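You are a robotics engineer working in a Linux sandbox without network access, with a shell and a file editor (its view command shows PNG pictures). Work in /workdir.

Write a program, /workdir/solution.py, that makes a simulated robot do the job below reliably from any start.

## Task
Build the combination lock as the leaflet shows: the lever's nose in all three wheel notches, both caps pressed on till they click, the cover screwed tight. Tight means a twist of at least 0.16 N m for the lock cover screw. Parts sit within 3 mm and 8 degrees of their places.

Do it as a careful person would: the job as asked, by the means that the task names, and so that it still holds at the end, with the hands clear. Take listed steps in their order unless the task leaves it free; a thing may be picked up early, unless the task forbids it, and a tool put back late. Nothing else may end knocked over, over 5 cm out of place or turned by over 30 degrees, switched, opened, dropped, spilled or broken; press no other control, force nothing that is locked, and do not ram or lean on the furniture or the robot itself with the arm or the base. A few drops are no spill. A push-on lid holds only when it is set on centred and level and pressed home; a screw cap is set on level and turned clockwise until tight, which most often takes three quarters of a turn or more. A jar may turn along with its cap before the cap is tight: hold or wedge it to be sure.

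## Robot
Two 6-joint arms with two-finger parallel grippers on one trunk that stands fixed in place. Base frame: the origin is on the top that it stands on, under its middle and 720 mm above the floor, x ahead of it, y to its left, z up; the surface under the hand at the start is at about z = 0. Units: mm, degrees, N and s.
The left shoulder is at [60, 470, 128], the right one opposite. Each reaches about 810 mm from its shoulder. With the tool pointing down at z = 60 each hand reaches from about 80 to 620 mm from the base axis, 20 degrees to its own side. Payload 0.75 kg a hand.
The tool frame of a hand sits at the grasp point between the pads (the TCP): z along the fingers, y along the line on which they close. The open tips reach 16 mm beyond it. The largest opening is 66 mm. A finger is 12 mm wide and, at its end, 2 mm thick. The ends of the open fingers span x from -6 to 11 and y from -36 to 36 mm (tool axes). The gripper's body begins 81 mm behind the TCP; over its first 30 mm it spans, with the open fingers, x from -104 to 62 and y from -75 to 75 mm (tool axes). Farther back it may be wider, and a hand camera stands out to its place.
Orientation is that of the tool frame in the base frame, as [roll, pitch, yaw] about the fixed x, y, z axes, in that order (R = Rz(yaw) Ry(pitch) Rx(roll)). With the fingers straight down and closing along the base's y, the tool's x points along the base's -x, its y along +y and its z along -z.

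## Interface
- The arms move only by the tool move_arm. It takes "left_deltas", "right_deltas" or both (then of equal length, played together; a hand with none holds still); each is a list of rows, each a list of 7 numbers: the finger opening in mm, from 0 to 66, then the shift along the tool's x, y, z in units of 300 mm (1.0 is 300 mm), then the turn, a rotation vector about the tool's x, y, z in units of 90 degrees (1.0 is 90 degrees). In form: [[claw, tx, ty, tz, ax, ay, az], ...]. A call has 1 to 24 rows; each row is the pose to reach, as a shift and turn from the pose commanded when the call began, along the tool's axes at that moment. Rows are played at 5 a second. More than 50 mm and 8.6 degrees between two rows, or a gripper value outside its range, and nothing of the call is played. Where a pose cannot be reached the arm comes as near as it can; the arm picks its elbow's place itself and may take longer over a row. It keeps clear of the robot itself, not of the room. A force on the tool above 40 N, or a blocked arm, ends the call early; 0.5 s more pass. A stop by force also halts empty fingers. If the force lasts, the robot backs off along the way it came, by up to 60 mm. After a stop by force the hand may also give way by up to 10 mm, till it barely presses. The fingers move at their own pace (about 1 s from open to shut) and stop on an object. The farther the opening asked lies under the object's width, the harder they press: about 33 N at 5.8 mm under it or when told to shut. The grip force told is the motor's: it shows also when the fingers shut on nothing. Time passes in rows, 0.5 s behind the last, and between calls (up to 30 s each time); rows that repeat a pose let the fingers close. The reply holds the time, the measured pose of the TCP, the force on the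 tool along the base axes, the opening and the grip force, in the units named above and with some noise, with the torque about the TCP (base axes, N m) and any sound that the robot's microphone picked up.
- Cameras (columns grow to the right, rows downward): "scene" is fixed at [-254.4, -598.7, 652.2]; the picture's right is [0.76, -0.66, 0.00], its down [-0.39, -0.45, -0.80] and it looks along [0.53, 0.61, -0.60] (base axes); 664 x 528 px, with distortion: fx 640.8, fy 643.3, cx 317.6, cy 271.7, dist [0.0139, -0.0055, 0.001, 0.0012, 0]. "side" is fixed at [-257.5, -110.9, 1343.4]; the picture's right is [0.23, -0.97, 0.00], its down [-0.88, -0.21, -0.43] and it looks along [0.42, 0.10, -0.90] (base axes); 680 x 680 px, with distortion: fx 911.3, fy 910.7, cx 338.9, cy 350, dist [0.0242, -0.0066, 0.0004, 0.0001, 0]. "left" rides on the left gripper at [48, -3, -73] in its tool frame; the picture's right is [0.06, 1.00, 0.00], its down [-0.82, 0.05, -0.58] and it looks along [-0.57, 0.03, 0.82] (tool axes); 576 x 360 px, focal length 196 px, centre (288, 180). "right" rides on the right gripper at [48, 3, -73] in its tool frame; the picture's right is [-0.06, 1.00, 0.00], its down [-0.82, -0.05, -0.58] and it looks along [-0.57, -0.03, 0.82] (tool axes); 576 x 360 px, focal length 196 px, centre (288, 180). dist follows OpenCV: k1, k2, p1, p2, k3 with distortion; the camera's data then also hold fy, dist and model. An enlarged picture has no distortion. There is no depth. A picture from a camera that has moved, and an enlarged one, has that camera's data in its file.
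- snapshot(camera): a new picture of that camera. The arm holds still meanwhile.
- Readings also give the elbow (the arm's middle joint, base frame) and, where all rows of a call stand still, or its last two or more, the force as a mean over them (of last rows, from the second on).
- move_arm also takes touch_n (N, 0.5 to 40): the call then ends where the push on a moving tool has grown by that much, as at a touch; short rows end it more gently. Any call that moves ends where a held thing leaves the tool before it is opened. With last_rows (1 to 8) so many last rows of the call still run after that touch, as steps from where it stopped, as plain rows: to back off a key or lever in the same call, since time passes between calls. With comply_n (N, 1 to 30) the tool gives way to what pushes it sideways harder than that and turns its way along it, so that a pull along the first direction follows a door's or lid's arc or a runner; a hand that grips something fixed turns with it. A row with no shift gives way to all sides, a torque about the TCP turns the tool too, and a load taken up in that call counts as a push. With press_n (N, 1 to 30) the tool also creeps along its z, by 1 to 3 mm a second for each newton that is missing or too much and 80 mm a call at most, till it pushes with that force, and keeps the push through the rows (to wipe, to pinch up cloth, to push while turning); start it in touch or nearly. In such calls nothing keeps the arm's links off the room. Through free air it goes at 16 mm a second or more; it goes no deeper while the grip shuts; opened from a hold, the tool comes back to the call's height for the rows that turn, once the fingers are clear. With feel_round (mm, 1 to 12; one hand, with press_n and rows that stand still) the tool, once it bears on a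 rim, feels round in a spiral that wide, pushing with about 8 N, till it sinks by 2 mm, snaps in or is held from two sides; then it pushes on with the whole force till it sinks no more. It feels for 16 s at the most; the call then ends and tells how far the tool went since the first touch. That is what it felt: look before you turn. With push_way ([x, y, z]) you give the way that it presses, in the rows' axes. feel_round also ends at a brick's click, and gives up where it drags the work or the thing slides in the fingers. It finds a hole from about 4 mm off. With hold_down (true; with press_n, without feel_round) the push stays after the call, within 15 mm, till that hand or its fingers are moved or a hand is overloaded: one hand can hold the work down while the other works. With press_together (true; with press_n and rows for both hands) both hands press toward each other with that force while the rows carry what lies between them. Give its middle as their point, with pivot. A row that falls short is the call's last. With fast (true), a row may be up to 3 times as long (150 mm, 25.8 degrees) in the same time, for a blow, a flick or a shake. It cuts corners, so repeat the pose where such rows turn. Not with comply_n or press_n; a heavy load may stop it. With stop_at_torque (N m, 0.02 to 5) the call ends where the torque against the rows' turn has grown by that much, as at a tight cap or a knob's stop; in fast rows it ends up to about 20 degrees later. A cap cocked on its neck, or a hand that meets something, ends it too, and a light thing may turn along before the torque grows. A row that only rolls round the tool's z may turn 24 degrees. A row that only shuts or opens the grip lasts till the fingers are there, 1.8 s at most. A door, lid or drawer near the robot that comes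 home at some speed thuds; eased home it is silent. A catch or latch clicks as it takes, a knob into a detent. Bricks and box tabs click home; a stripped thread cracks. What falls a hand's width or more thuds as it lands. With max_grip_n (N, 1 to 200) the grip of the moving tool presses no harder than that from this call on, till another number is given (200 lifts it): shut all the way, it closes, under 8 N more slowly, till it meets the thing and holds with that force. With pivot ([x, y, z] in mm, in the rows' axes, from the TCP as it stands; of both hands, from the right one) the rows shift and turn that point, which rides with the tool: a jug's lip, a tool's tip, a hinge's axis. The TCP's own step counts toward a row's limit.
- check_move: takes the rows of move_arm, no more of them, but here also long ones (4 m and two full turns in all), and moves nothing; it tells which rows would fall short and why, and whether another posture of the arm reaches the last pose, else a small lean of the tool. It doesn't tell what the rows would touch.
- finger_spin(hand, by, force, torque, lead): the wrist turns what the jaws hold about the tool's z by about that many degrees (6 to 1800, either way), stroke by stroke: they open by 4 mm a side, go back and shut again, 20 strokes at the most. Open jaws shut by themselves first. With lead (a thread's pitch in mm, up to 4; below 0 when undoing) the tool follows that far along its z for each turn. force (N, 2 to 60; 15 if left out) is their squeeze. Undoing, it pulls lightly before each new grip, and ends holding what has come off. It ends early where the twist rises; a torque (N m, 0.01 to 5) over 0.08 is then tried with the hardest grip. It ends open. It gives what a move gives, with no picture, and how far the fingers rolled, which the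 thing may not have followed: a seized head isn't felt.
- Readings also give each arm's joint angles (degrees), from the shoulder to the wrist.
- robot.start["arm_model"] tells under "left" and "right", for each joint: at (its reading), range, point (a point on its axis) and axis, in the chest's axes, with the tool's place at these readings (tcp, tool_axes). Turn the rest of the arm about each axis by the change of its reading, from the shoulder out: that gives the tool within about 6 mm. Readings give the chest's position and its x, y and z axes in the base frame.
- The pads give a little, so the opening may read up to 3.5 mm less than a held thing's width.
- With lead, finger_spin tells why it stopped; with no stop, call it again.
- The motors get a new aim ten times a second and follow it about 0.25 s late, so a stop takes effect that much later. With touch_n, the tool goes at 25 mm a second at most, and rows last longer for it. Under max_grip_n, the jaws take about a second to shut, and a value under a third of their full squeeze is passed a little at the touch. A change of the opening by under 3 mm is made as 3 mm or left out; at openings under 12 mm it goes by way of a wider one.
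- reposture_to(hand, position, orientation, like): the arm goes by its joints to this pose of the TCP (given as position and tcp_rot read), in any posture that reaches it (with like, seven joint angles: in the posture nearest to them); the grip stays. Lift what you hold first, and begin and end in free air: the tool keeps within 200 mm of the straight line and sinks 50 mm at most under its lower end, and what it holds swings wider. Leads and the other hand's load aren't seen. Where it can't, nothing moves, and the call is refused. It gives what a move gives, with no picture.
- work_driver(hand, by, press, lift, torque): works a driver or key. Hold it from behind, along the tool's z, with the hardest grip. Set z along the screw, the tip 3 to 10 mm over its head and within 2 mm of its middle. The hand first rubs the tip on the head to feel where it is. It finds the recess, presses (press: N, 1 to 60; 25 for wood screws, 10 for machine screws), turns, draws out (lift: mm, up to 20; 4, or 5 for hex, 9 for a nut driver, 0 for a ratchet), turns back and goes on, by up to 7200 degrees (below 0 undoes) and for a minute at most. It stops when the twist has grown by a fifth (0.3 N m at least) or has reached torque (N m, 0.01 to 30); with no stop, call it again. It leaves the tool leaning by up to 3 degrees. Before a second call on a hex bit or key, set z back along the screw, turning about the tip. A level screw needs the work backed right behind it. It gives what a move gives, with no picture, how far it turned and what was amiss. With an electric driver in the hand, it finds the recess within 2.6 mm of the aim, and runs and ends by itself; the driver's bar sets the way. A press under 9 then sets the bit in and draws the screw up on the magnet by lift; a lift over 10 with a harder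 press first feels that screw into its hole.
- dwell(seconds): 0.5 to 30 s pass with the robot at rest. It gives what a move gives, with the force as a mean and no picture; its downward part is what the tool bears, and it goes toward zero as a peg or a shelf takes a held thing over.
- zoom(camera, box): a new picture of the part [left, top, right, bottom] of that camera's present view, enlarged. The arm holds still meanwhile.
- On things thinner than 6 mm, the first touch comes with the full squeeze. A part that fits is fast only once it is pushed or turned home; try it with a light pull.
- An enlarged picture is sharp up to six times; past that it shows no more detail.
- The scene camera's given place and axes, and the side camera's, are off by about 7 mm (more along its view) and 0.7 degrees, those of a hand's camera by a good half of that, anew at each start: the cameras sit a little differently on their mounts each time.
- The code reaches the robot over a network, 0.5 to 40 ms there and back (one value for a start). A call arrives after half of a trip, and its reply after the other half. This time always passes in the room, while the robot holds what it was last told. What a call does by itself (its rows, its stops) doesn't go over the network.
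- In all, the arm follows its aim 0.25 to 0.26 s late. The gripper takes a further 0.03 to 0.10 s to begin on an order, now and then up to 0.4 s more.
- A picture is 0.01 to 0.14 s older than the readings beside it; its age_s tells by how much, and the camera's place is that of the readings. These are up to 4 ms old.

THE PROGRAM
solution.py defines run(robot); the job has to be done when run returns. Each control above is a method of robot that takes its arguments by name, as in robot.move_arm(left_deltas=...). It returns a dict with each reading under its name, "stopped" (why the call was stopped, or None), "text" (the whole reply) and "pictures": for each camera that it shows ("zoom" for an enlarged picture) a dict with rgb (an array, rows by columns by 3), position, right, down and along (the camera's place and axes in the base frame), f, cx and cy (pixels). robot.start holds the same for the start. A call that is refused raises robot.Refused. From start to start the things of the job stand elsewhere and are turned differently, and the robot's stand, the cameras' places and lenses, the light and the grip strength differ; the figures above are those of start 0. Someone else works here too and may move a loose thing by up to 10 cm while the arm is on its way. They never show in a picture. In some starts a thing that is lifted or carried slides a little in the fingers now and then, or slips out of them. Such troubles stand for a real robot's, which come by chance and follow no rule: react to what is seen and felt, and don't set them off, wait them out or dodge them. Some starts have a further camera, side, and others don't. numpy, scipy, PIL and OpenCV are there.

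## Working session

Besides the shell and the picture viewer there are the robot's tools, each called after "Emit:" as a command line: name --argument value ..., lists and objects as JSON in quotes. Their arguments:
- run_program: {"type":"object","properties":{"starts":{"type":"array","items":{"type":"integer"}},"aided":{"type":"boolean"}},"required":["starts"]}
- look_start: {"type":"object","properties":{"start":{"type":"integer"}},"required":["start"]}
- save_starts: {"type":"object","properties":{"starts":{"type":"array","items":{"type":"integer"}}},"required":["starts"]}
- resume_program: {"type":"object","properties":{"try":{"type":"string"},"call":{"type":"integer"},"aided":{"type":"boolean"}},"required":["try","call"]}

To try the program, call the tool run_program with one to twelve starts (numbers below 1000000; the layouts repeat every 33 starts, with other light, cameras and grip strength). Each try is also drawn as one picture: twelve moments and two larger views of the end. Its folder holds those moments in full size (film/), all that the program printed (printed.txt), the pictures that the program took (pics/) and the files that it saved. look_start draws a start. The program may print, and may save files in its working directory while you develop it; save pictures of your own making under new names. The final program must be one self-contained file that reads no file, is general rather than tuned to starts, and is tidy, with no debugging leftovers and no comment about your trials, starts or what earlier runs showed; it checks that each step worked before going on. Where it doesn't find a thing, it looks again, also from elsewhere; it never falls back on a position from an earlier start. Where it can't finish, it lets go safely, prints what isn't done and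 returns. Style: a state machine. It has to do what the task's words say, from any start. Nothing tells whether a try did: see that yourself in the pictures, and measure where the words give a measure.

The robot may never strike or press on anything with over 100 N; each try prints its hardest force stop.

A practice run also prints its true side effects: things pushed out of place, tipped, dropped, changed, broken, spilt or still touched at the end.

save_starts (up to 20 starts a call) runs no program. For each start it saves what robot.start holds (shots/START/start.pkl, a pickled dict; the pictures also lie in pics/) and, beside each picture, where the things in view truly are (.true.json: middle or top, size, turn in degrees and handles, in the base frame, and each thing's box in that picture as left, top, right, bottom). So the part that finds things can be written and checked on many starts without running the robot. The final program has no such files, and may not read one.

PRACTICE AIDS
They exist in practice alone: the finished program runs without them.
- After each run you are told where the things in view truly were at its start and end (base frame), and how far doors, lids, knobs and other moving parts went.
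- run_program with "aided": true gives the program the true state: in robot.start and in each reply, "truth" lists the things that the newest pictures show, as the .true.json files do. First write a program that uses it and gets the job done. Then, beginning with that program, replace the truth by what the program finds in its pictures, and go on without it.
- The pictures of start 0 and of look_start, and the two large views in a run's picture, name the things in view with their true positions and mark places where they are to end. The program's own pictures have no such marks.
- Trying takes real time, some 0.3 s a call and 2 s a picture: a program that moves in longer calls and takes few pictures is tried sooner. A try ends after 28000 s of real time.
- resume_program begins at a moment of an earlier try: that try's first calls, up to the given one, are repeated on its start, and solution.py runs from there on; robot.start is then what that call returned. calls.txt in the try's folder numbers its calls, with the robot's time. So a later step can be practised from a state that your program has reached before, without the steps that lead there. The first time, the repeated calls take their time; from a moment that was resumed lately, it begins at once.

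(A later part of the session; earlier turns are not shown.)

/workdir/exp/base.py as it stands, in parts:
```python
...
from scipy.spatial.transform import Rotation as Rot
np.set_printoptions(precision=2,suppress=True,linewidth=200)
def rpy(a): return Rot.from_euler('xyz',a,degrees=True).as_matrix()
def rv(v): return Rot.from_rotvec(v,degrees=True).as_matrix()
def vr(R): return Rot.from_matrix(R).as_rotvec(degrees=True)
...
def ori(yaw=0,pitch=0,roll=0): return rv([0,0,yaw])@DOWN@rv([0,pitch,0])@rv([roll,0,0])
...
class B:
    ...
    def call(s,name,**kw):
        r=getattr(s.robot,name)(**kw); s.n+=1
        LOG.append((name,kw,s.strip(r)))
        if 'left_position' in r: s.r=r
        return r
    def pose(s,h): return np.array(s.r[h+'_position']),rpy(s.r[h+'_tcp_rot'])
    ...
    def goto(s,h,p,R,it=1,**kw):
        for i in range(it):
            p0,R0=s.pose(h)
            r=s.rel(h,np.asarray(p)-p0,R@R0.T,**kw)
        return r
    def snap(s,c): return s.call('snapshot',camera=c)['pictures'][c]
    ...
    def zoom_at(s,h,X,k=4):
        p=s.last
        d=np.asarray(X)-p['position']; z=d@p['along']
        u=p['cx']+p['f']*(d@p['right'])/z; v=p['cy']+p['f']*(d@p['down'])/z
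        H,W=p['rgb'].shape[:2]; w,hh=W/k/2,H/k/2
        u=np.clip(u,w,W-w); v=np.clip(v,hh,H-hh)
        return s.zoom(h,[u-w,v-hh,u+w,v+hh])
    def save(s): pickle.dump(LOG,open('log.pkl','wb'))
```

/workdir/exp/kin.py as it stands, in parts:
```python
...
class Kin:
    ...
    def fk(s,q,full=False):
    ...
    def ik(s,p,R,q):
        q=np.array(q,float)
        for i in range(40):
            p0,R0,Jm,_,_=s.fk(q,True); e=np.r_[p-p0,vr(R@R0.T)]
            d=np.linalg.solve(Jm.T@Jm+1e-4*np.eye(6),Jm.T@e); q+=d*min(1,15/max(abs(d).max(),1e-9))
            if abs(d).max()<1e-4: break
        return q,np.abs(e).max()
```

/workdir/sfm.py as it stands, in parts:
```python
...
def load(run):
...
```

```bash
cd /workdir
cat > ctl.py <<'EOF'
from sfm import *
import sys
def track(run,h,mode):
    L=pickle.load(open(run+'/log.pkl','rb')); K=Kin(L[0][2],h)
    r=L[0][2]; pc,Rc=np.array(r[h+'_position']),rpy(r[h+'_tcp_rot']); Rm=Rc; out=[]; qp=np.array(r[h+'_joint angles'])[J]
    for n,kw,r in L[1:]:
        if h+'_position' not in r: continue
        p,R=np.array(r[h+'_position']),rpy(r[h+'_tcp_rot'])
        if h+'_deltas' in kw:
            row=np.array(kw[h+'_deltas'][-1]); A=Rc if mode==0 else Rm
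            pc=pc+A@row[1:4]*300; Rc=rv(A@row[4:]*90)@Rc
            if r['stopped']: pc,Rc=p,R
            q,_=K.ik(p,R,np.array(r[h+'_joint angles'])[J]); qc,_=K.ik(pc,Rc,q)
            Jm=K.fk(q,True)[2]; tau=np.degrees(Jm[:3].T)@r[h+'_wrist_force']/1000+Jm[3:].T@r[h+'_torque']
            out.append(np.r_[qc-q,tau,q-qp,pc-p]); qp=q
        Rm=R
    return np.array(out)
if __name__=='__main__':
  for mode in(0,1):
    o=track('runs/005_start0','right',mode); print(mode,o[:,:6].std(0),o[:,:6].mean(0))
  o=track('runs/005_start0','right',0); print(o[:14])
  for run,h in(('runs/004_start0','left'),('runs/005_start0','right'),('runs/005_start2','right'),('runs/005_start4','right')):
    o=track(run,h,0); print(run,'band',np.median(abs(o[:,:6]-np.median(o[:,:6],0)),0),np.percentile(o[:,:6],[5,95],axis=0).ravel())
    for j in range(6):
        c=np.polyfit(o[:,j],o[:,6+j],1); print(j,c,np.std(o[:,6+j]-np.polyval(c,o[:,j])).round(3),end=' | ')
    print()
  o=track('runs/004_start0','left',0); print(o[5:36][:,[0,1,2,3,4,5,6,7,8,12,13,14]])
EOF
python3 ctl.py
```

```text
0 [0.29 0.52 0.56 0.38 0.25 0.42] [ 0.14  0.32 -0.55  0.14  0.39  0.07]
1 [0.59 1.36 2.51 0.59 2.11 0.9 ] [-0.04  0.26 -4.5  -0.22  4.84 -0.56]
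[[  0.78   0.15  -0.29  -0.77   0.35   0.63   0.01  -0.25  -2.35   0.08  -1.39   0.1  -40.35 -59.21  73.07   0.69 -15.53 -39.74  -0.2    0.7    0.8 ]
 [  0.52   0.88  -0.49   0.16   0.2    0.18  -0.25  -0.09   0.87  -0.21   0.76  -0.05  43.43   3.57  10.16  -1.28 -13.29  40.47  -1.35   3.47  -1.51]
 [  0.08   0.52  -0.83   0.77   0.23  -0.61  -0.41   0.86   3.09  -0.15   1.85   0.09  13.04  34.61 -36.69   0.01   2.46 -44.69  -2.24   3.8    0.25]
 [ -0.27  -0.31   0.21   0.57   0.44  -0.41  -0.36   0.1   -2.33   0.12  -1.73   0.09 -11.8  -16.55  21.48  13.98  -1.07 -32.42  -1.5   -1.88   1.4 ]
 [ -0.01   0.32  -1.54  -0.44   0.59  -0.07  -0.16   1.27   1.27  -0.04   0.13   0.07 -31.16  -7.97   0.27 -12.7    4.33 -71.98   4.64   0.73   6.18]
 [ -0.09   0.98  -0.19   0.39   0.36  -0.03  -0.07  -0.55  -0.73  -0.09   0.04  -0.07  33.71  -4.22   6.95  -1.94  -5.27  43.86  -0.46   0.95  -4.21]
 [ -0.19   0.73  -0.89   0.57   0.54  -0.33   0.68   0.62   2.62  -0.28   1.26   0.04  -7.53  12.28  -5.3   20.91   2.42 -28.61   1.06   2.99   0.81]
 [  0.27   0.82  -1.17  -0.     0.39   0.59  -0.07   1.09   3.19  -0.05   1.84  -0.07  -7.48  10.63 -15.3  -19.18  -3.03  27.02   1.39   4.39   0.06]
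 [  0.08  -0.02  -0.34  -0.1    0.8    0.44   0.18  -0.15  -2.69  -0.02  -1.82  -0.09  -2.13 -14.56  10.31  -0.51   3.61  38.07  -1.13  -0.9    1.87]
 [  0.57  -0.08  -0.06   0.27   0.33   0.76  -0.57  -0.09  -2.15  -0.11  -1.4   -0.07  -0.14  -5.61   2.02  15.49   2.93  46.48  -4.02   1.7    0.99]
 [  0.42   0.33  -0.27   0.06   0.78  -0.5   -0.13  -0.11  -2.09   0.03  -1.36   0.09  17.62 -13.76  10.9  -15.22   3.36 -13.49  -2.29  -0.19   0.04]
 [  0.11   0.84  -1.32  -0.08   0.67   0.04  -0.02   0.56   2.82  -0.     1.73   0.08 -12.08  27.81 -17.3   -0.41  -9.34 -43.07   2.19   3.44   1.16]
 [  0.34  -0.05   0.01   0.25   0.32   0.15   0.02  -0.01  -2.45  -0.24  -1.46  -0.07  15.87 -20.22  21.    -9.59 -14.55  67.17  -2.81   0.06  -0.17]
 [ -0.2    0.6   -0.72   0.53   0.45  -0.39   0.27   0.9    3.19   0.14   2.22   0.1   -1.31  37.02 -50.13   9.41  26.19 -12.53   0.43   1.46  -1.16]]
runs/004_start0 band [0.07 0.43 0.32 0.02 0.07 0.09] [-0.4  -1.13 -0.47  0.35 -0.2  -0.53  0.26  0.29  0.59  0.55  0.24  0.17]
0 [-0.67 -0.06] 0.219 | 1 [-0.44  0.11] 0.75 | 2 [-4.56  0.16] 0.769 | 3 [-0.38  0.19] 0.141 | 4 [ 1.15 -0.22] 1.086 | 5 [-0.19 -0.01] 0.042 | 
runs/005_start0 band [0.19 0.41 0.39 0.27 0.14 0.31] [-0.27 -0.55 -1.51 -0.41 -0.04 -0.59  0.55  1.03  0.25  0.6   0.79  0.66]
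0 [-0.27  0.06] 0.32 | 1 [0.21 0.37] 0.734 | 2 [-3.46 -1.4 ] 1.65 | 3 [-0.17 -0.02] 0.165 | 4 [-0.39  0.45] 1.64 | 5 [-0.14  0.  ] 0.057 | 
runs/005_start2 band [0.23 0.35 0.37 0.29 0.17 0.29] [-0.21 -0.93 -1.   -0.81 -0.11 -0.42  0.58  0.68  0.52  0.33  0.76  0.9 ]
0 [-0.58  0.15] 0.265 | 1 [0.41 0.26] 0.68 | 2 [-4.1  -0.61] 1.602 | 3 [-0.24 -0.07] 0.193 | 4 [-1.25  0.64] 1.686 | 5 [-0.17  0.04] 0.07 | 
runs/005_start4 band [0.26 0.4  0.44 0.3  0.29 0.4 ] [-0.43 -1.1  -0.26 -0.51 -1.11 -0.81  0.51  0.44  1.9   0.66  0.7   0.56]
0 [-0.35  0.03] 0.286 | 1 [-0.13  0.34] 0.656 | 2 [-0.54  0.71] 2.355 | 3 [-0.29  0.02] 0.161 | 4 [-1.37  0.02] 1.408 | 5 [-0.14 -0.02] 0.071 | 
[[-0.2   0.37  0.23  0.67  0.09 -1.08 -0.18 -1.05 -0.52  0.01 -0.02  0.06]
 [-0.32  0.32  0.12  0.63  0.13 -0.68  0.31 -0.47  0.15  0.    0.15 -0.02]
 [-0.37  0.28 -0.07  0.44  0.26 -0.39  0.32 -0.68  0.31 -0.06  0.14  0.05]
 [-0.43  0.19 -0.13  0.46  0.19 -0.44  0.19 -0.11  1.36 -0.06  0.18 -0.08]
 [-0.49  0.3  -0.28  0.51  0.14 -0.52  0.15  0.2   1.5  -0.05 -0.02  0.01]
 [-0.54  0.38 -0.41  0.51  0.18 -0.57  0.32  0.01  1.31 -0.06  0.   -0.01]
 [-0.46  0.29 -0.5   0.47  0.24 -0.48  0.2   1.    3.28 -0.2   0.19 -0.04]
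 [-0.44  0.21 -0.41  0.43  0.08 -0.44  0.44  0.49  2.92 -0.14  0.17 -0.23]
 [-0.38  0.25 -0.47  0.43  0.1  -0.38  0.32  0.58  2.9  -0.17  0.05 -0.08]
 [-0.26  0.27 -0.49  0.43  0.11 -0.37 -0.08  0.7   2.85 -0.23  0.08 -0.12]
 [-0.14  0.21 -0.4   0.42  0.3  -0.25 -0.    0.25  0.83 -0.01 -0.04  0.05]
 [-0.03  0.12 -0.26  0.42  0.26 -0.13  0.09  0.09  0.92  0.    0.    0.  ]
 [ 0.08  0.03 -0.12  0.42  0.21 -0.02 -0.05 -0.27  0.03  0.    0.    0.  ]
 [ 0.2  -0.07  0.    0.42  0.18  0.09 -0.16 -0.43 -1.25  0.    0.01  0.01]
 [ 0.31 -0.14  0.1   0.42  0.14  0.2  -0.34 -0.46 -0.73  0.   -0.03  0.04]
 [ 0.26 -0.27  0.28  0.42  0.1   0.05 -0.22 -0.11 -1.71  0.17  0.04 -0.04]
 [ 0.37 -0.34  0.37  0.42  0.08  0.16 -0.48 -0.72 -1.92  0.   -0.02  0.05]
 [ 0.29 -0.46  0.42  0.39  0.01  0.2  -0.18 -0.49 -2.25  0.19  0.02  0.09]
 [ 0.38 -0.59  0.26  0.4   0.07  0.27  0.2  -0.43 -2.44  0.03  0.05  0.29]
 [ 0.27 -0.66  0.41  0.4  -0.    0.17 -0.22  0.08 -1.71  0.22 -0.02 -0.01]
 [ 0.15 -0.55  0.24  0.4   0.06  0.05 -0.51  0.28 -1.32  0.01 -0.03  0.04]
 [ 0.03 -0.46  0.1   0.4   0.1  -0.07 -0.11  0.45 -0.32 -0.    0.   -0.  ]
 [-0.11 -0.37 -0.03  0.45  0.06 -0.23  0.43  0.77  0.69  0.03  0.01 -0.01]
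 [-0.19 -0.23 -0.22  0.39  0.2  -0.29  0.67  0.2   0.59 -0.03 -0.05  0.06]
 [-0.28 -0.14 -0.36  0.39  0.25 -0.28  0.24  0.08  0.09 -0.03  0.   -0.  ]
 [-0.29  0.   -0.53  0.39  0.28 -0.28  0.02  0.27  1.32 -0.11 -0.05  0.04]
 [-0.27  0.01 -0.49  0.39  0.22 -0.37  0.2   0.79  2.54 -0.13  0.08 -0.19]
 [-0.39  0.11 -0.46  0.39  0.1  -0.49 -0.11  0.68  2.74  0.   -0.01 -0.17]
 [-0.36  0.25 -0.6   0.43  0.24 -0.47  0.2   1.1   3.08 -0.14 -0.04  0.  ]
 [-0.24  0.1  -0.21  0.38  0.09 -0.34  0.48  0.77  3.04 -0.23  0.24 -0.53]
 [-0.26 -0.09  0.06  0.38 -0.   -0.35  0.2   0.01  0.55 -0.05  0.02 -0.03]]
```

```bash
cd /workdir; cat >> exp/kin.py <<'EOF'
class A:
    def __init__(s,b,h):
        s.b=b; s.h=h; s.K=Kin(b.robot.start,h); s.sync()
    def q(s):
        p,R=s.b.pose(s.h); return s.K.ik(p,R,np.array(s.b.r[s.h+'_joint angles'])[J])[0]
    def sync(s): s.pc,s.Rc=s.b.pose(s.h); s.qc=s.q()
    def play(s,qs,**kw):
        rows=[]
        for q in qs:
            p,R=s.K.fk(q); rows.append([float(v) for v in [s.b.grip[s.h],*(s.Rc.T@(p-s.pc)/300),*(vr(s.Rc.T@R)/90)]])
        r=s.b.call('move_arm',**{s.h+'_deltas':rows},**kw); s.pc,s.Rc,s.qc=p,R,np.array(q)
        if r['stopped']: print('STOP',r['stopped']); s.sync()
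        return r
    def repo(s,p,R):
        r=s.b.call('reposture_to',hand=s.h,position=[float(v) for v in p],orientation=[float(v) for v in Rot.from_matrix(R).as_euler('xyz',degrees=True)])
        s.pc,s.Rc=np.array(p,float),R; s.qc=s.K.ik(s.pc,R,s.q())[0]; return r
EOF
cat > exp/e3.py <<'EOF'
def run(robot):
    b=B(robot); h='left'; rng=np.random.default_rng(0)
    b.goto('right',[330,-330,250],ori())
    a=A(b,h); r=a.repo([280,90,130],ori()); print(r['text'][:300]); print('lag',a.qc-a.q())
    q0=a.qc.copy(); sg=np.array([1,1,-1,1,1,1.])
    for size,n,hold in((1.0,1,0),(1.0,1,2),(2.0,1,0),(2.0,4,0),(.6,1,0)):
        out=[]
        for i in range(8):
            d=sg*size*(1 if i%2==0 else -1)/2
            s=a.qc.copy(); a.play([s+(q0+d-s)*(k+1)/n for k in range(n)]+[q0+d]*hold); out.append(a.qc-a.q())
        out=np.array(out); print('step',size,n,hold,'+',out[2::2].mean(0),out[2::2].std(0),'-',out[1::2].mean(0),out[1::2].std(0))
    for name,amp in (('d1',[1,.8,.65,.5,.4,.3,.2,.1]),('d2',[.7,.7,.6,.6,.5,.5,.4,.4,.3,.3,.2,.2]),('d3',np.linspace(.6,.1,20)),('h',None),('d4',[1.4,1.2,1,.8,.6,.4,.2])):
        out=[];pe=[]
        for i in range(8):
            t=q0+rng.normal(size=6)*.3
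            if amp is None: qs=[t+sg*x*(-1)**k for k,x in enumerate([.55,.48,.42,.36,.3,.24,.18]) for _ in range(2)]+[t]
            else: qs=[t+sg*x*(-1)**k for k,x in enumerate(amp)]+[t]
            a.play(qs); out.append(a.qc-a.q()); pe.append(a.pc-b.pose(h)[0])
        print(name,np.mean(out,0),np.std(out,0),np.mean(pe,0),np.std(pe,0),b.r['t'])
    for i in range(3):
        b.call('dwell',seconds=3); print('dwell',a.qc-a.q())
    a.play([a.qc+sg*1.0]); print(a.qc-a.q())
    for i in range(4):
        b.call('dwell',seconds=2); print('dwell',a.qc-a.q())
    b.save()
EOF
cat exp/base.py exp/kin.py exp/e3.py > solution.py
```

```text
(no output)
```

Emit:
run_program --starts '[0,2]'

```text
start 0: the program ran to its end; ended at 190 s after 90 calls; force stops 0; side effects: none; picture: runs/006_start0/film.png
truly, at the start (base frame, mm): brass lock wheel middle [409.0, 357.0, 21.0], turned -58.0 degrees; wheel spacer middle [490.0, 366.0, 20.0], turned -93.0 degrees; steel lock wheel middle [320.0, 271.0, 21.0], turned -153.0 degrees; wheel spacer middle [487.0, 308.0, 20.0], turned -93.0 degrees; copper lock wheel middle [324.0, 361.0, 21.0], turned -23.0 degrees; wheel spacer middle [484.0, 250.0, 20.0], turned -93.0 degrees; drive disc middle [405.0, 267.0, 21.0], turned -93.0 degrees; lock bolt middle [150.0, -320.0, 18.0], turned -67.0 degrees; lock lever middle [143.0, 115.0, 12.0], turned -61.0 degrees; relock spring middle [377.0, -324.0, 8.0], turned -1.0 degrees; relock plunger middle [394.0, -52.0, 11.0], turned 170.0 degrees; lock cover middle [437.0, 51.0, 39.0], turned 79.0 degrees; post cap middle [161.0, 56.0, 6.0], turned 44.0 degrees; lever cap middle [167.0, -217.0, 6.0], turned -114.0 degrees; lock cover screw middle [192.0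, -88.0, 4.0], turned 26.0 degrees; lock cover screw middle [98.0, -219.0, 4.0], turned -57.0 degrees
truly, at the end (base frame, mm): brass lock wheel middle [409.0, 357.0, 21.0], turned -58.0 degrees; wheel spacer middle [490.0, 366.0, 20.0], turned -93.0 degrees; steel lock wheel middle [320.0, 271.0, 21.0], turned -153.0 degrees; wheel spacer middle [487.0, 308.0, 20.0], turned -93.0 degrees; copper lock wheel middle [324.0, 361.0, 21.0], turned -23.0 degrees; wheel spacer middle [484.0, 250.0, 20.0], turned -93.0 degrees; drive disc middle [405.0, 267.0, 21.0], turned -93.0 degrees; lock bolt middle [150.0, -320.0, 18.0], turned -67.0 degrees; lock lever middle [143.0, 115.0, 12.0], turned -61.0 degrees; relock spring middle [377.0, -324.0, 8.0], turned -1.0 degrees; relock plunger middle [394.0, -52.0, 11.0], turned 170.0 degrees; lock cover middle [437.0, 51.0, 39.0], turned 79.0 degrees; post cap middle [161.0, 56.0, 6.0], turned 44.0 degrees; lever cap middle [167.0, -217.0, 6.0], turned -114.0 degrees; lock cover screw middle [192.0, -88.0, 4.0], turned 26.0 degrees; lock cover screw middle [98.0, -219.0, 4.0], turned -57.0 degrees
t: 3.3
left_position: [277.6, 94.6, 122.1]
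left_tcp_rot: [178.6, -0.9, 179.5]
left_wrist_force: [-4.8, 7.2, -2.1]
left_torque: [0.06, 0.02, -0.07]
left_grip_width: 66.0
left_grip_force: 0.1
left_joint angles: [59.9, 17.9, 0.0, 86.3, 0.1, 77.5, 59.4]
left_elbow: [134.9, 341.1, 395.0]
right_position: 
lag [ 0.06 -0.48 -0.85 -0.06 -0.34  0.58]
step 1.0 1 0 + [ 0.23 -0.36 -1.22  0.18  0.34  0.09] [0.05 0.03 0.1  0.06 0.03 0.09] - [-0.34 -1.37 -0.25 -0.21 -0.04 -0.16] [0.13 0.03 0.12 0.05 0.14 0.17]
step 1.0 1 2 + [ 0.11 -0.43 -1.27  0.2   0.42  0.23] [0.13 0.05 0.05 0.11 0.08 0.23] - [-0.33 -1.42 -0.43 -0.    0.13 -0.27] [0.15 0.03 0.2  0.05 0.13 0.11]
step 2.0 1 0 + [ 0.22 -0.3  -1.24  0.23  0.25  0.19] [0.06 0.08 0.25 0.07 0.19 0.04] - [ 0.01 -1.77 -0.02 -0.27 -0.24 -0.09] [0.04 0.1  0.14 0.06 0.08 0.03]
step 2.0 4 0 + [ 0.27 -0.51 -0.95  0.31  0.12  0.42] [0.03 0.05 0.12 0.09 0.12 0.03] - [-0.17 -1.95  0.05 -0.16 -0.07 -0.2 ] [0.08 0.08 0.03 0.08 0.09 0.14]
step 0.6 1 0 + [ 0.43 -0.74 -0.69  0.08  0.1   0.42] [0.02 0.03 0.05 0.09 0.15 0.05] - [-0.21 -1.33 -0.09 -0.03 -0.18 -0.22] [0.06 0.08 0.1  0.05 0.1  0.06]
d1 [ 0.02 -1.25 -0.46  0.03  0.11  0.02] [0.09 0.15 0.13 0.07 0.16 0.12] [ 0.73 -1.75 11.89] [0.68 0.91 1.57] 60.3
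d2 [ 0.04 -1.11 -0.45  0.04  0.09  0.04] [0.05 0.25 0.12 0.06 0.1  0.14] [ 0.57 -1.9  10.76] [0.36 0.51 1.61] 85.4
d3 [ 0.03 -1.23 -0.43  0.03  0.01  0.  ] [0.05 0.21 0.13 0.06 0.09 0.07] [ 0.77 -1.94 11.55] [0.41 0.41 1.67] 123.4
h [ 0.   -1.32 -0.37  0.04 -0.1  -0.02] [0.06 0.16 0.13 0.09 0.22 0.12] [ 0.97 -1.95 12.  ] [0.44 0.56 1.23] 151.8
d4 [ 0.01 -1.37 -0.5   0.03 -0.07 -0.03] [0.1  0.12 0.15 0.08 0.18 0.08] [ 1.19 -2.44 13.02] [0.54 0.85 1.01] 169.0
dwell [ 0.15 -1.44 -0.14  0.01 -0.53  0.02]
dwell [ 0.08 -1.42 -0.06  0.1  -0.58 -0.07]
dwell [ 0.1  -1.39 -0.04  0.04 -0.54 -0.04]
[ 0.12 -0.59 -0.61  0.38 -0.26  0.23]
dwell [ 0.09 -0.67 -0.49  0.38 -0.3   0.1 ]
dwell [ 0.06 -0.75 -0.36  0.38 -0.35  0.06]
dwell [ 0.06 -0.74 -0.36  0.33 -0.27  0.08]
dwell [ 0.03 -0.77 -0.26  0.33 -0.35  0.05]

start 2: the program ran to its end; ended at 188 s after 90 calls; force stops 0; side effects: none; picture: runs/006_start2/film.png
truly, at the start (base frame, mm): brass lock wheel middle [344.0, 376.0, 21.0], turned -66.0 degrees; wheel spacer middle [425.0, 373.0, 20.0], turned -101.0 degrees; steel lock wheel middle [244.0, 304.0, 21.0], turned -161.0 degrees; wheel spacer middle [414.0, 316.0, 20.0], turned -101.0 degrees; copper lock wheel middle [261.0, 393.0, 21.0], turned -31.0 degrees; wheel spacer middle [403.0, 259.0, 20.0], turned -101.0 degrees; drive disc middle [327.0, 288.0, 21.0], turned -101.0 degrees; lock bolt middle [51.0, -109.0, 18.0], turned 146.0 degrees; lock lever middle [363.0, -314.0, 12.0], turned -73.0 degrees; relock spring middle [301.0, -173.0, 18.0], turned -64.0 degrees; relock plunger middle [73.0, 113.0, 11.0], turned 57.0 degrees; lock cover middle [437.0, 65.0, 39.0], turned -168.0 degrees; post cap middle [339.0, -164.0, 16.0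], turned 31.0 degrees; lever cap middle [146.0, -69.0, 6.0], turned -73.0 degrees; lock cover screw middle [405.0, -34.0, 4.0], turned -136.0 degrees; lock cover screw middle [311.0, -81.0, 14.0], turned 4.0 degrees
truly, at the end (base frame, mm): brass lock wheel middle [344.0, 376.0, 21.0], turned -66.0 degrees; wheel spacer middle [425.0, 373.0, 20.0], turned -101.0 degrees; steel lock wheel middle [244.0, 304.0, 21.0], turned -161.0 degrees; wheel spacer middle [414.0, 316.0, 20.0], turned -101.0 degrees; copper lock wheel middle [261.0, 393.0, 21.0], turned -31.0 degrees; wheel spacer middle [403.0, 259.0, 20.0], turned -101.0 degrees; drive disc middle [327.0, 288.0, 21.0], turned -101.0 degrees; lock bolt middle [51.0, -109.0, 18.0], turned 146.0 degrees; lock lever middle [363.0, -314.0, 12.0], turned -73.0 degrees; relock spring middle [301.0, -173.0, 18.0], turned -64.0 degrees; relock plunger middle [73.0, 113.0, 11.0], turned 57.0 degrees; lock cover middle [437.0, 65.0, 39.0], turned -168.0 degrees; post cap middle [339.0, -164.0, 16.0], turned 31.0 degrees; lever cap middle [146.0, -69.0, 6.0], turned -73.0 degrees; lock cover screw middle [405.0, -34.0, 4.0], turned -136.0 degrees; lock cover screw middle [311.0, -81.0, 14.0], turned 4.0 degrees
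t: 3.4
left_position: [280.9, 91.2, 127.0]
left_tcp_rot: [179.6, -0.3, 179.7]
left_wrist_force: [0.6, -0.8, 3.0]
left_torque: [0.05, 0.06, -0.06]
left_grip_width: 66.1
left_grip_force: 0.0
left_joint angles: [59.7, 17.8, 0.0, 85.5, 0.1, 77.2, 59.4]
left_elbow: [135.0, 341.8, 396.0]
right_position: [
lag [ 0.21 -0.35 -0.06 -0.06 -0.08  0.52]
step 1.0 1 0 + [ 0.28 -0.52 -1.13  0.2   0.33  0.47] [0.08 0.04 0.09 0.08 0.06 0.09] - [-0.23 -1.5  -0.17 -0.16 -0.09 -0.18] [0.06 0.01 0.06 0.09 0.05 0.08]
step 1.0 1 2 + [ 0.3  -0.5  -1.14 -0.02  0.28  0.34] [0.03 0.04 0.06 0.01 0.12 0.24] - [-0.26 -1.49 -0.27 -0.1   0.01 -0.15] [0.06 0.01 0.09 0.1  0.1  0.02]
step 2.0 1 0 + [ 0.11 -0.29 -1.28  0.26  0.3   0.04] [0.01 0.07 0.08 0.04 0.11 0.05] - [-0.16 -1.83 -0.03 -0.13 -0.21 -0.27] [0.05 0.12 0.18 0.08 0.24 0.12]
step 2.0 4 0 + [ 0.25 -0.54 -0.99  0.16  0.31  0.4 ] [0.03 0.03 0.07 0.09 0.04 0.01] - [-0.22 -1.85 -0.05 -0.13 -0.02 -0.36] [0.08 0.16 0.2  0.15 0.25 0.09]
step 0.6 1 0 + [ 0.3  -0.61 -1.04  0.22  0.36  0.3 ] [0.03 0.02 0.1  0.17 0.12 0.13] - [-0.27 -1.22 -0.39 -0.14  0.04 -0.23] [0.02 0.02 0.12 0.06 0.21 0.11]
d1 [-0.03 -1.21 -0.38  0.04  0.2  -0.01] [0.09 0.16 0.11 0.07 0.12 0.09] [ 0.64 -1.   11.23] [0.71 0.37 1.25] 59.1
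d2 [ 0.04 -1.16 -0.47  0.07  0.22  0.11] [0.06 0.26 0.13 0.07 0.14 0.09] [ 0.36 -1.64 11.25] [0.46 0.66 1.45] 84.0
d3 [ 0.03 -1.18 -0.44  0.01  0.09  0.07] [0.07 0.21 0.11 0.04 0.13 0.05] [ 0.7  -1.73 11.24] [0.51 0.59 1.85] 121.8
h [ 0.06 -1.27 -0.4  -0.05  0.2   0.04] [0.07 0.16 0.08 0.1  0.1  0.07] [ 0.39 -1.24 11.72] [0.52 0.53 1.18] 150.0
d4 [ 0.03 -1.39 -0.34  0.04  0.07 -0.01] [0.07 0.14 0.1  0.09 0.06 0.13] [ 0.43 -1.42 12.37] [0.37 0.64 1.14] 166.9
dwell [ 0.09 -1.34 -0.46  0.08 -0.04  0.24]
dwell [ 0.11 -1.27 -0.46  0.03 -0.02  0.26]
dwell [ 0.11 -1.29 -0.39  0.03 -0.07  0.17]
[ 0.25 -0.55 -1.03  0.22  0.39  0.2 ]
dwell [ 0.23 -0.62 -0.9   0.14  0.27  0.2 ]
dwell [ 0.23 -0.65 -0.81  0.14  0.21  0.2 ]
dwell [ 0.24 -0.62 -0.85  0.09  0.31  0.22]
dwell [ 0.22 -0.67 -0.76  0.09  0.27  0.2 ]
```

```bash
cd /workdir; for d in $(ls -d runs/* | tail -2); do echo $d; head -32 $d/printed.txt; done
```

```text
runs/006_start0
t: 3.3
left_position: [277.6, 94.6, 122.1]
left_tcp_rot: [178.6, -0.9, 179.5]
left_wrist_force: [-4.8, 7.2, -2.1]
left_torque: [0.06, 0.02, -0.07]
left_grip_width: 66.0
left_grip_force: 0.1
left_joint angles: [59.9, 17.9, 0.0, 86.3, 0.1, 77.5, 59.4]
left_elbow: [134.9, 341.1, 395.0]
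right_position: 
lag [ 0.06 -0.48 -0.85 -0.06 -0.34  0.58]
step 1.0 1 0 + [ 0.23 -0.36 -1.22  0.18  0.34  0.09] [0.05 0.03 0.1  0.06 0.03 0.09] - [-0.34 -1.37 -0.25 -0.21 -0.04 -0.16] [0.13 0.03 0.12 0.05 0.14 0.17]
step 1.0 1 2 + [ 0.11 -0.43 -1.27  0.2   0.42  0.23] [0.13 0.05 0.05 0.11 0.08 0.23] - [-0.33 -1.42 -0.43 -0.    0.13 -0.27] [0.15 0.03 0.2  0.05 0.13 0.11]
step 2.0 1 0 + [ 0.22 -0.3  -1.24  0.23  0.25  0.19] [0.06 0.08 0.25 0.07 0.19 0.04] - [ 0.01 -1.77 -0.02 -0.27 -0.24 -0.09] [0.04 0.1  0.14 0.06 0.08 0.03]
step 2.0 4 0 + [ 0.27 -0.51 -0.95  0.31  0.12  0.42] [0.03 0.05 0.12 0.09 0.12 0.03] - [-0.17 -1.95  0.05 -0.16 -0.07 -0.2 ] [0.08 0.08 0.03 0.08 0.09 0.14]
step 0.6 1 0 + [ 0.43 -0.74 -0.69  0.08  0.1   0.42] [0.02 0.03 0.05 0.09 0.15 0.05] - [-0.21 -1.33 -0.09 -0.03 -0.18 -0.22] [0.06 0.08 0.1  0.05 0.1  0.06]
d1 [ 0.02 -1.25 -0.46  0.03  0.11  0.02] [0.09 0.15 0.13 0.07 0.16 0.12] [ 0.73 -1.75 11.89] [0.68 0.91 1.57] 60.3
d2 [ 0.04 -1.11 -0.45  0.04  0.09  0.04] [0.05 0.25 0.12 0.06 0.1  0.14] [ 0.57 -1.9  10.76] [0.36 0.51 1.61] 85.4
d3 [ 0.03 -1.23 -0.43  0.03  0.01  0.  ] [0.05 0.21 0.13 0.06 0.09 0.07] [ 0.77 -1.94 11.55] [0.41 0.41 1.67] 123.4
h [ 0.   -1.32 -0.37  0.04 -0.1  -0.02] [0.06 0.16 0.13 0.09 0.22 0.12] [ 0.97 -1.95 12.  ] [0.44 0.56 1.23] 151.8
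d4 [ 0.01 -1.37 -0.5   0.03 -0.07 -0.03] [0.1  0.12 0.15 0.08 0.18 0.08] [ 1.19 -2.44 13.02] [0.54 0.85 1.01] 169.0
dwell [ 0.15 -1.44 -0.14  0.01 -0.53  0.02]
dwell [ 0.08 -1.42 -0.06  0.1  -0.58 -0.07]
dwell [ 0.1  -1.39 -0.04  0.04 -0.54 -0.04]
[ 0.12 -0.59 -0.61  0.38 -0.26  0.23]
dwell [ 0.09 -0.67 -0.49  0.38 -0.3   0.1 ]
dwell [ 0.06 -0.75 -0.36  0.38 -0.35  0.06]
dwell [ 0.06 -0.74 -0.36  0.33 -0.27  0.08]
dwell [ 0.03 -0.77 -0.26  0.33 -0.35  0.05]
runs/006_start2
t: 3.4
left_position: [280.9, 91.2, 127.0]
left_tcp_rot: [179.6, -0.3, 179.7]
left_wrist_force: [0.6, -0.8, 3.0]
left_torque: [0.05, 0.06, -0.06]
left_grip_width: 66.1
left_grip_force: 0.0
left_joint angles: [59.7, 17.8, 0.0, 85.5, 0.1, 77.2, 59.4]
left_elbow: [135.0, 341.8, 396.0]
right_position: [
lag [ 0.21 -0.35 -0.06 -0.06 -0.08  0.52]
step 1.0 1 0 + [ 0.28 -0.52 -1.13  0.2   0.33  0.47] [0.08 0.04 0.09 0.08 0.06 0.09] - [-0.23 -1.5  -0.17 -0.16 -0.09 -0.18] [0.06 0.01 0.06 0.09 0.05 0.08]
step 1.0 1 2 + [ 0.3  -0.5  -1.14 -0.02  0.28  0.34] [0.03 0.04 0.06 0.01 0.12 0.24] - [-0.26 -1.49 -0.27 -0.1   0.01 -0.15] [0.06 0.01 0.09 0.1  0.1  0.02]
step 2.0 1 0 + [ 0.11 -0.29 -1.28  0.26  0.3   0.04] [0.01 0.07 0.08 0.04 0.11 0.05] - [-0.16 -1.83 -0.03 -0.13 -0.21 -0.27] [0.05 0.12 0.18 0.08 0.24 0.12]
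step 2.0 4 0 + [ 0.25 -0.54 -0.99  0.16  0.31  0.4 ] [0.03 0.03 0.07 0.09 0.04 0.01] - [-0.22 -1.85 -0.05 -0.13 -0.02 -0.36] [0.08 0.16 0.2  0.15 0.25 0.09]
step 0.6 1 0 + [ 0.3  -0.61 -1.04  0.22  0.36  0.3 ] [0.03 0.02 0.1  0.17 0.12 0.13] - [-0.27 -1.22 -0.39 -0.14  0.04 -0.23] [0.02 0.02 0.12 0.06 0.21 0.11]
d1 [-0.03 -1.21 -0.38  0.04  0.2  -0.01] [0.09 0.16 0.11 0.07 0.12 0.09] [ 0.64 -1.   11.23] [0.71 0.37 1.25] 59.1
d2 [ 0.04 -1.16 -0.47  0.07  0.22  0.11] [0.06 0.26 0.13 0.07 0.14 0.09] [ 0.36 -1.64 11.25] [0.46 0.66 1.45] 84.0
d3 [ 0.03 -1.18 -0.44  0.01  0.09  0.07] [0.07 0.21 0.11 0.04 0.13 0.05] [ 0.7  -1.73 11.24] [0.51 0.59 1.85] 121.8
h [ 0.06 -1.27 -0.4  -0.05  0.2   0.04] [0.07 0.16 0.08 0.1  0.1  0.07] [ 0.39 -1.24 11.72] [0.52 0.53 1.18] 150.0
d4 [ 0.03 -1.39 -0.34  0.04  0.07 -0.01] [0.07 0.14 0.1  0.09 0.06 0.13] [ 0.43 -1.42 12.37] [0.37 0.64 1.14] 166.9
dwell [ 0.09 -1.34 -0.46  0.08 -0.04  0.24]
dwell [ 0.11 -1.27 -0.46  0.03 -0.02  0.26]
dwell [ 0.11 -1.29 -0.39  0.03 -0.07  0.17]
[ 0.25 -0.55 -1.03  0.22  0.39  0.2 ]
dwell [ 0.23 -0.62 -0.9   0.14  0.27  0.2 ]
dwell [ 0.23 -0.65 -0.81  0.14  0.21  0.2 ]
dwell [ 0.24 -0.62 -0.85  0.09  0.31  0.22]
dwell [ 0.22 -0.67 -0.76  0.09  0.27  0.2 ]
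```

```bash
cd /workdir
cat > exp/e4.py <<'EOF'
def look(b,h,X,yaw,pitch,dist,k):
    R=ori(yaw,pitch); m=np.array([48,0,-73.]); d=np.array([-.25,0,1.]); d/=np.linalg.norm(d)
    p=np.asarray(X)-R@(m+d*dist)
    b.goto(h,p,R,hold=2); b.last=b.snap(h); b.zoom_at(h,X,k)
def run(robot):
    b=B(robot)
    if robot.start['left_position'][0]>320:
        T={t['name']:np.array(t['centre']) for t in robot.start['truth']}
        b.goto('right',[330,-330,200],ori())
        for yaw,pitch in((0,0),(-50,-25),(-100,-30),(60,-25),(20,-38),(120,-20)): look(b,'left',[278,50,35],yaw,pitch,215,2); b.zoom_at('left',[278,5,30],5); b.zoom_at('left',[290,80,45],4)
        for n,X,dist,k in(('lever',T['lock lever'],160,4),('cap',T['post cap'],160,6),('w',T['steel lock wheel'],170,3),('d',T['drive disc'],170,4),('s',[484,250,20],170,5),('c',[437,60,50],230,2)):
            b.goto('left',np.r_[b.pose('left')[0][:2],150],b.pose('left')[1])
            for yaw,pitch in(((-90,0),(-130,-38),(170,-30)) if n in('lever','cap') else ((0,0),(-60,-35),(30,-30))):
                if yaw==170: yaw=-170
                look(b,'left',X,yaw,pitch,dist,k)
        b.goto('left',[330,350,200],ori())
        for n,X,dist,k in(('bolt',T['lock bolt'],190,2.5),('cap',T['lever cap'],160,6),('scr',[192,-88,4],150,6),('pl',T['relock plunger'],190,6),('sp',T['relock spring'],200,6)):
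            b.goto('right',np.r_[b.pose('right')[0][:2],160],b.pose('right')[1])
            for yaw,pitch in (((0,0),(-40,-30),(40,-38)) if n in('pl','sp') else ((60,0),(100,-38),(160,-30))): look(b,'right',X,yaw,pitch,dist,k)
    else:
        h='left'; b.goto('right',[330,-330,250],ori()); b.goto(h,[280,90,110],ori(),it=2)
        a=A(b,h); f=open('ramp.txt','w')
        for j in (1,2,3,4,0,5):
            q0=a.q(); c0=a.qc.copy(); out=[]
            for d in [.08]*12+[-.08]*22+[.08]*10:
                qc=a.qc.copy(); qc[j]+=d; a.play([qc]); out.append(np.r_[a.qc[j]-c0[j],a.q()-q0])
            print(j,file=f); print(np.array(out).T,file=f)
        f.close()
    b.save()
EOF
cat exp/base.py exp/kin.py exp/e4.py | sed 's/linewidth=200/linewidth=400/' > solution.py
```

```text
(no output)
```

Emit:
run_program --starts '[0,2]' --aided true

```text
start 0: the program ran to its end; ended at 143 s after 146 calls; force stops 0; side effects: none; picture: runs/007_start0/film.png
truly, at the start (base frame, mm): brass lock wheel middle [409.0, 357.0, 21.0], turned -58.0 degrees; wheel spacer middle [490.0, 366.0, 20.0], turned -93.0 degrees; steel lock wheel middle [320.0, 271.0, 21.0], turned -153.0 degrees; wheel spacer middle [487.0, 308.0, 20.0], turned -93.0 degrees; copper lock wheel middle [324.0, 361.0, 21.0], turned -23.0 degrees; wheel spacer middle [484.0, 250.0, 20.0], turned -93.0 degrees; drive disc middle [405.0, 267.0, 21.0], turned -93.0 degrees; lock bolt middle [150.0, -320.0, 18.0], turned -67.0 degrees; lock lever middle [143.0, 115.0, 12.0], turned -61.0 degrees; relock spring middle [377.0, -324.0, 8.0], turned -1.0 degrees; relock plunger middle [394.0, -52.0, 11.0], turned 170.0 degrees; lock cover middle [437.0, 51.0, 39.0], turned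 79.0 degrees; post cap middle [161.0, 56.0, 6.0], turned 44.0 degrees; lever cap middle [167.0, -217.0, 6.0], turned -114.0 degrees; lock cover screw middle [192.0, -88.0, 4.0], turned 26.0 degrees; lock cover screw middle [98.0, -219.0, 4.0], turned -57.0 degrees
truly, at the end (base frame, mm): brass lock wheel middle [409.0, 357.0, 21.0], turned -58.0 degrees; wheel spacer middle [490.0, 366.0, 20.0], turned -93.0 degrees; steel lock wheel middle [320.0, 271.0, 21.0], turned -153.0 degrees; wheel spacer middle [487.0, 308.0, 20.0], turned -93.0 degrees; copper lock wheel middle [324.0, 361.0, 21.0], turned -23.0 degrees; wheel spacer middle [484.0, 250.0, 20.0], turned -93.0 degrees; drive disc middle [405.0, 267.0, 21.0], turned -93.0 degrees; lock bolt middle [150.0, -320.0, 18.0], turned -67.0 degrees; lock lever middle [143.0, 115.0, 12.0], turned -61.0 degrees; relock spring middle [377.0, -324.0, 8.0], turned -1.0 degrees; relock plunger middle [394.0, -52.0, 11.0], turned 170.0 degrees; lock cover middle [437.0, 51.0, 39.0], turned 79.0 degrees; post cap middle [161.0, 56.0, 6.0], turned 44.0 degrees; lever cap middle [167.0, -217.0, 6.0], turned -114.0 degrees; lock cover screw middle [192.0, -88.0, 4.0], turned 26.0 degrees; lock cover screw middle [98.0, -219.0, 4.0], turned -57.0 degrees

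start 2: the program ran to its end; ended at 195 s after 267 calls; force stops 0; side effects: none; picture: runs/007_start2/film.png
truly, at the start (base frame, mm): brass lock wheel middle [344.0, 376.0, 21.0], turned -66.0 degrees; wheel spacer middle [425.0, 373.0, 20.0], turned -101.0 degrees; steel lock wheel middle [244.0, 304.0, 21.0], turned -161.0 degrees; wheel spacer middle [414.0, 316.0, 20.0], turned -101.0 degrees; copper lock wheel middle [261.0, 393.0, 21.0], turned -31.0 degrees; wheel spacer middle [403.0, 259.0, 20.0], turned -101.0 degrees; drive disc middle [327.0, 288.0, 21.0], turned -101.0 degrees; lock bolt middle [51.0, -109.0, 18.0], turned 146.0 degrees; lock lever middle [363.0, -314.0, 12.0], turned -73.0 degrees; relock spring middle [301.0, -173.0, 18.0], turned -64.0 degrees; relock plunger middle [73.0, 113.0, 11.0], turned 57.0 degrees; lock cover middle [437.0, 65.0, 39.0], turned -168.0 degrees; post cap middle [339.0, -164.0, 16.0], turned 31.0 degrees; lever cap middle [146.0, -69.0, 6.0], turned -73.0 degrees; lock cover screw middle [405.0, -34.0, 4.0], turned -136.0 degrees; lock cover screw middle [311.0, -81.0, 14.0], turned 4.0 degrees
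truly, at the end (base frame, mm): brass lock wheel middle [344.0, 376.0, 21.0], turned -66.0 degrees; wheel spacer middle [425.0, 373.0, 20.0], turned -101.0 degrees; steel lock wheel middle [244.0, 304.0, 21.0], turned -161.0 degrees; wheel spacer middle [414.0, 316.0, 20.0], turned -101.0 degrees; copper lock wheel middle [261.0, 393.0, 21.0], turned -31.0 degrees; wheel spacer middle [403.0, 259.0, 20.0], turned -101.0 degrees; drive disc middle [327.0, 288.0, 21.0], turned -101.0 degrees; lock bolt middle [51.0, -109.0, 18.0], turned 146.0 degrees; lock lever middle [363.0, -314.0, 12.0], turned -73.0 degrees; relock spring middle [301.0, -173.0, 18.0], turned -64.0 degrees; relock plunger middle [73.0, 113.0, 11.0], turned 57.0 degrees; lock cover middle [437.0, 65.0, 39.0], turned -168.0 degrees; post cap middle [339.0, -164.0, 16.0], turned 31.0 degrees; lever cap middle [146.0, -69.0, 6.0], turned -73.0 degrees; lock cover screw middle [405.0, -34.0, 4.0], turned -136.0 degrees; lock cover screw middle [311.0, -81.0, 14.0], turned 4.0 degrees
```

```bash
cd /workdir; python3 - <<'EOF'
import re
t=open('runs/007_start2/ramp.txt').read().split('\n')
for k in range(6):
    j=int(t[k*8]); print('joint',j); 
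    for r in (0,j+1): print(' '.join(str(int(round(float(x)*100))) for x in re.findall(r'-?\d+\.\d*',t[k*8+1+r])))
    print('others', [(min(v),max(v)) for r in range(1,7) if r!=j+1 for v in [[float(x) for x in re.findall(r'-?\d+\.\d*',t[k*8+1+r])]]])
EOF
```

```text
joint 1
8 16 24 32 40 48 56 64 72 80 88 96 88 80 72 64 56 48 40 32 24 16 8 0 -8 -16 -24 -32 -40 -48 -56 -64 -72 -80 -72 -64 -56 -48 -40 -32 -24 -16 -8 0
5 17 18 26 54 57 55 69 69 87 116 117 118 122 121 123 121 118 118 117 120 121 114 113 112 112 113 111 111 84 82 71 69 69 70 69 68 68 65 65 64 59 58 60
others [(0.01, 0.29), (0.13, 0.5), (-0.03, 0.15), (-0.64, 0.16), (-0.02, 0.39)]
joint 2
8 16 24 32 40 48 56 64 72 80 88 96 88 80 72 64 56 48 40 32 24 16 8 0 -8 -16 -24 -32 -40 -48 -56 -64 -72 -80 -72 -64 -56 -48 -40 -32 -24 -16 -8 0
-6 -6 -11 -5 -5 35 33 38 38 34 63 70 72 74 67 66 62 43 32 37 23 22 26 21 17 -21 -22 -27 -24 -24 -28 -31 -46 -49 -52 -47 -49 -47 -47 -52 -42 -44 -52 -49
others [(-0.05, 0.07), (-0.03, 0.07), (-0.24, 0.16), (-0.68, 0.15), (-0.08, 0.05)]
joint 3
8 16 24 32 40 48 56 64 72 80 88 96 88 80 72 64 56 48 40 32 24 16 8 0 -8 -16 -24 -32 -40 -48 -56 -64 -72 -80 -72 -64 -56 -48 -40 -32 -24 -16 -8 0
0 0 0 9 9 9 9 75 75 75 88 88 88 88 88 78 78 78 78 78 78 8 8 8 8 8 -1 -25 -25 -25 -30 -30 -30 -91 -61 -61 -61 -61 -61 -61 -61 -25 -19 -19
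others [(-0.03, 0.06), (-0.03, 0.09), (0.04, 0.33), (-0.25, 0.1), (-0.26, 0.11)]
joint 4
8 16 24 32 40 48 56 64 72 80 88 96 88 80 72 64 56 48 40 32 24 16 8 0 -8 -16 -24 -32 -40 -48 -56 -64 -72 -80 -72 -64 -56 -48 -40 -32 -24 -16 -8 0
-2 37 37 37 39 38 52 65 62 62 62 84 93 109 110 108 108 111 105 42 42 40 40 40 40 43 12 12 17 17 -71 -68 -71 -71 -74 -74 -76 -45 -45 -45 -34 -34 -36 11
others [(-0.04, 0.05), (-0.03, 0.09), (-0.2, 0.08), (0.0, 0.36), (-0.04, 0.09)]
joint 0
8 16 24 32 40 48 56 64 72 80 88 96 88 80 72 64 56 48 40 32 24 16 8 0 -8 -16 -24 -32 -40 -48 -56 -64 -72 -80 -72 -64 -56 -48 -40 -32 -24 -16 -8 0
0 1 3 2 7 9 16 25 44 54 62 67 70 73 70 70 70 70 70 56 57 38 24 23 23 6 6 5 -3 -5 -25 -45 -49 -49 -46 -48 -49 -49 -46 -47 -46 -43 -32 -24
others [(-0.07, 0.03), (-0.04, 0.14), (-0.38, 0.01), (-0.43, 0.04), (-0.33, 0.14)]
joint 5
8 16 24 32 40 48 56 64 72 80 88 96 88 80 72 64 56 48 40 32 24 16 8 0 -8 -16 -24 -32 -40 -48 -56 -64 -72 -80 -72 -64 -56 -48 -40 -32 -24 -16 -8 0
2 3 3 4 4 4 4 4 47 51 51 51 51 53 52 52 53 53 52 52 52 52 54 54 55 -25 -25 -25 -25 -35 -33 -26 -26 -27 -36 -29 -29 -28 -30 -29 -36 -35 -34 -34
others [(0.02, 0.2), (-0.06, 0.05), (-0.13, 0.13), (-0.09, 0.29), (-0.33, 0.17)]
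```

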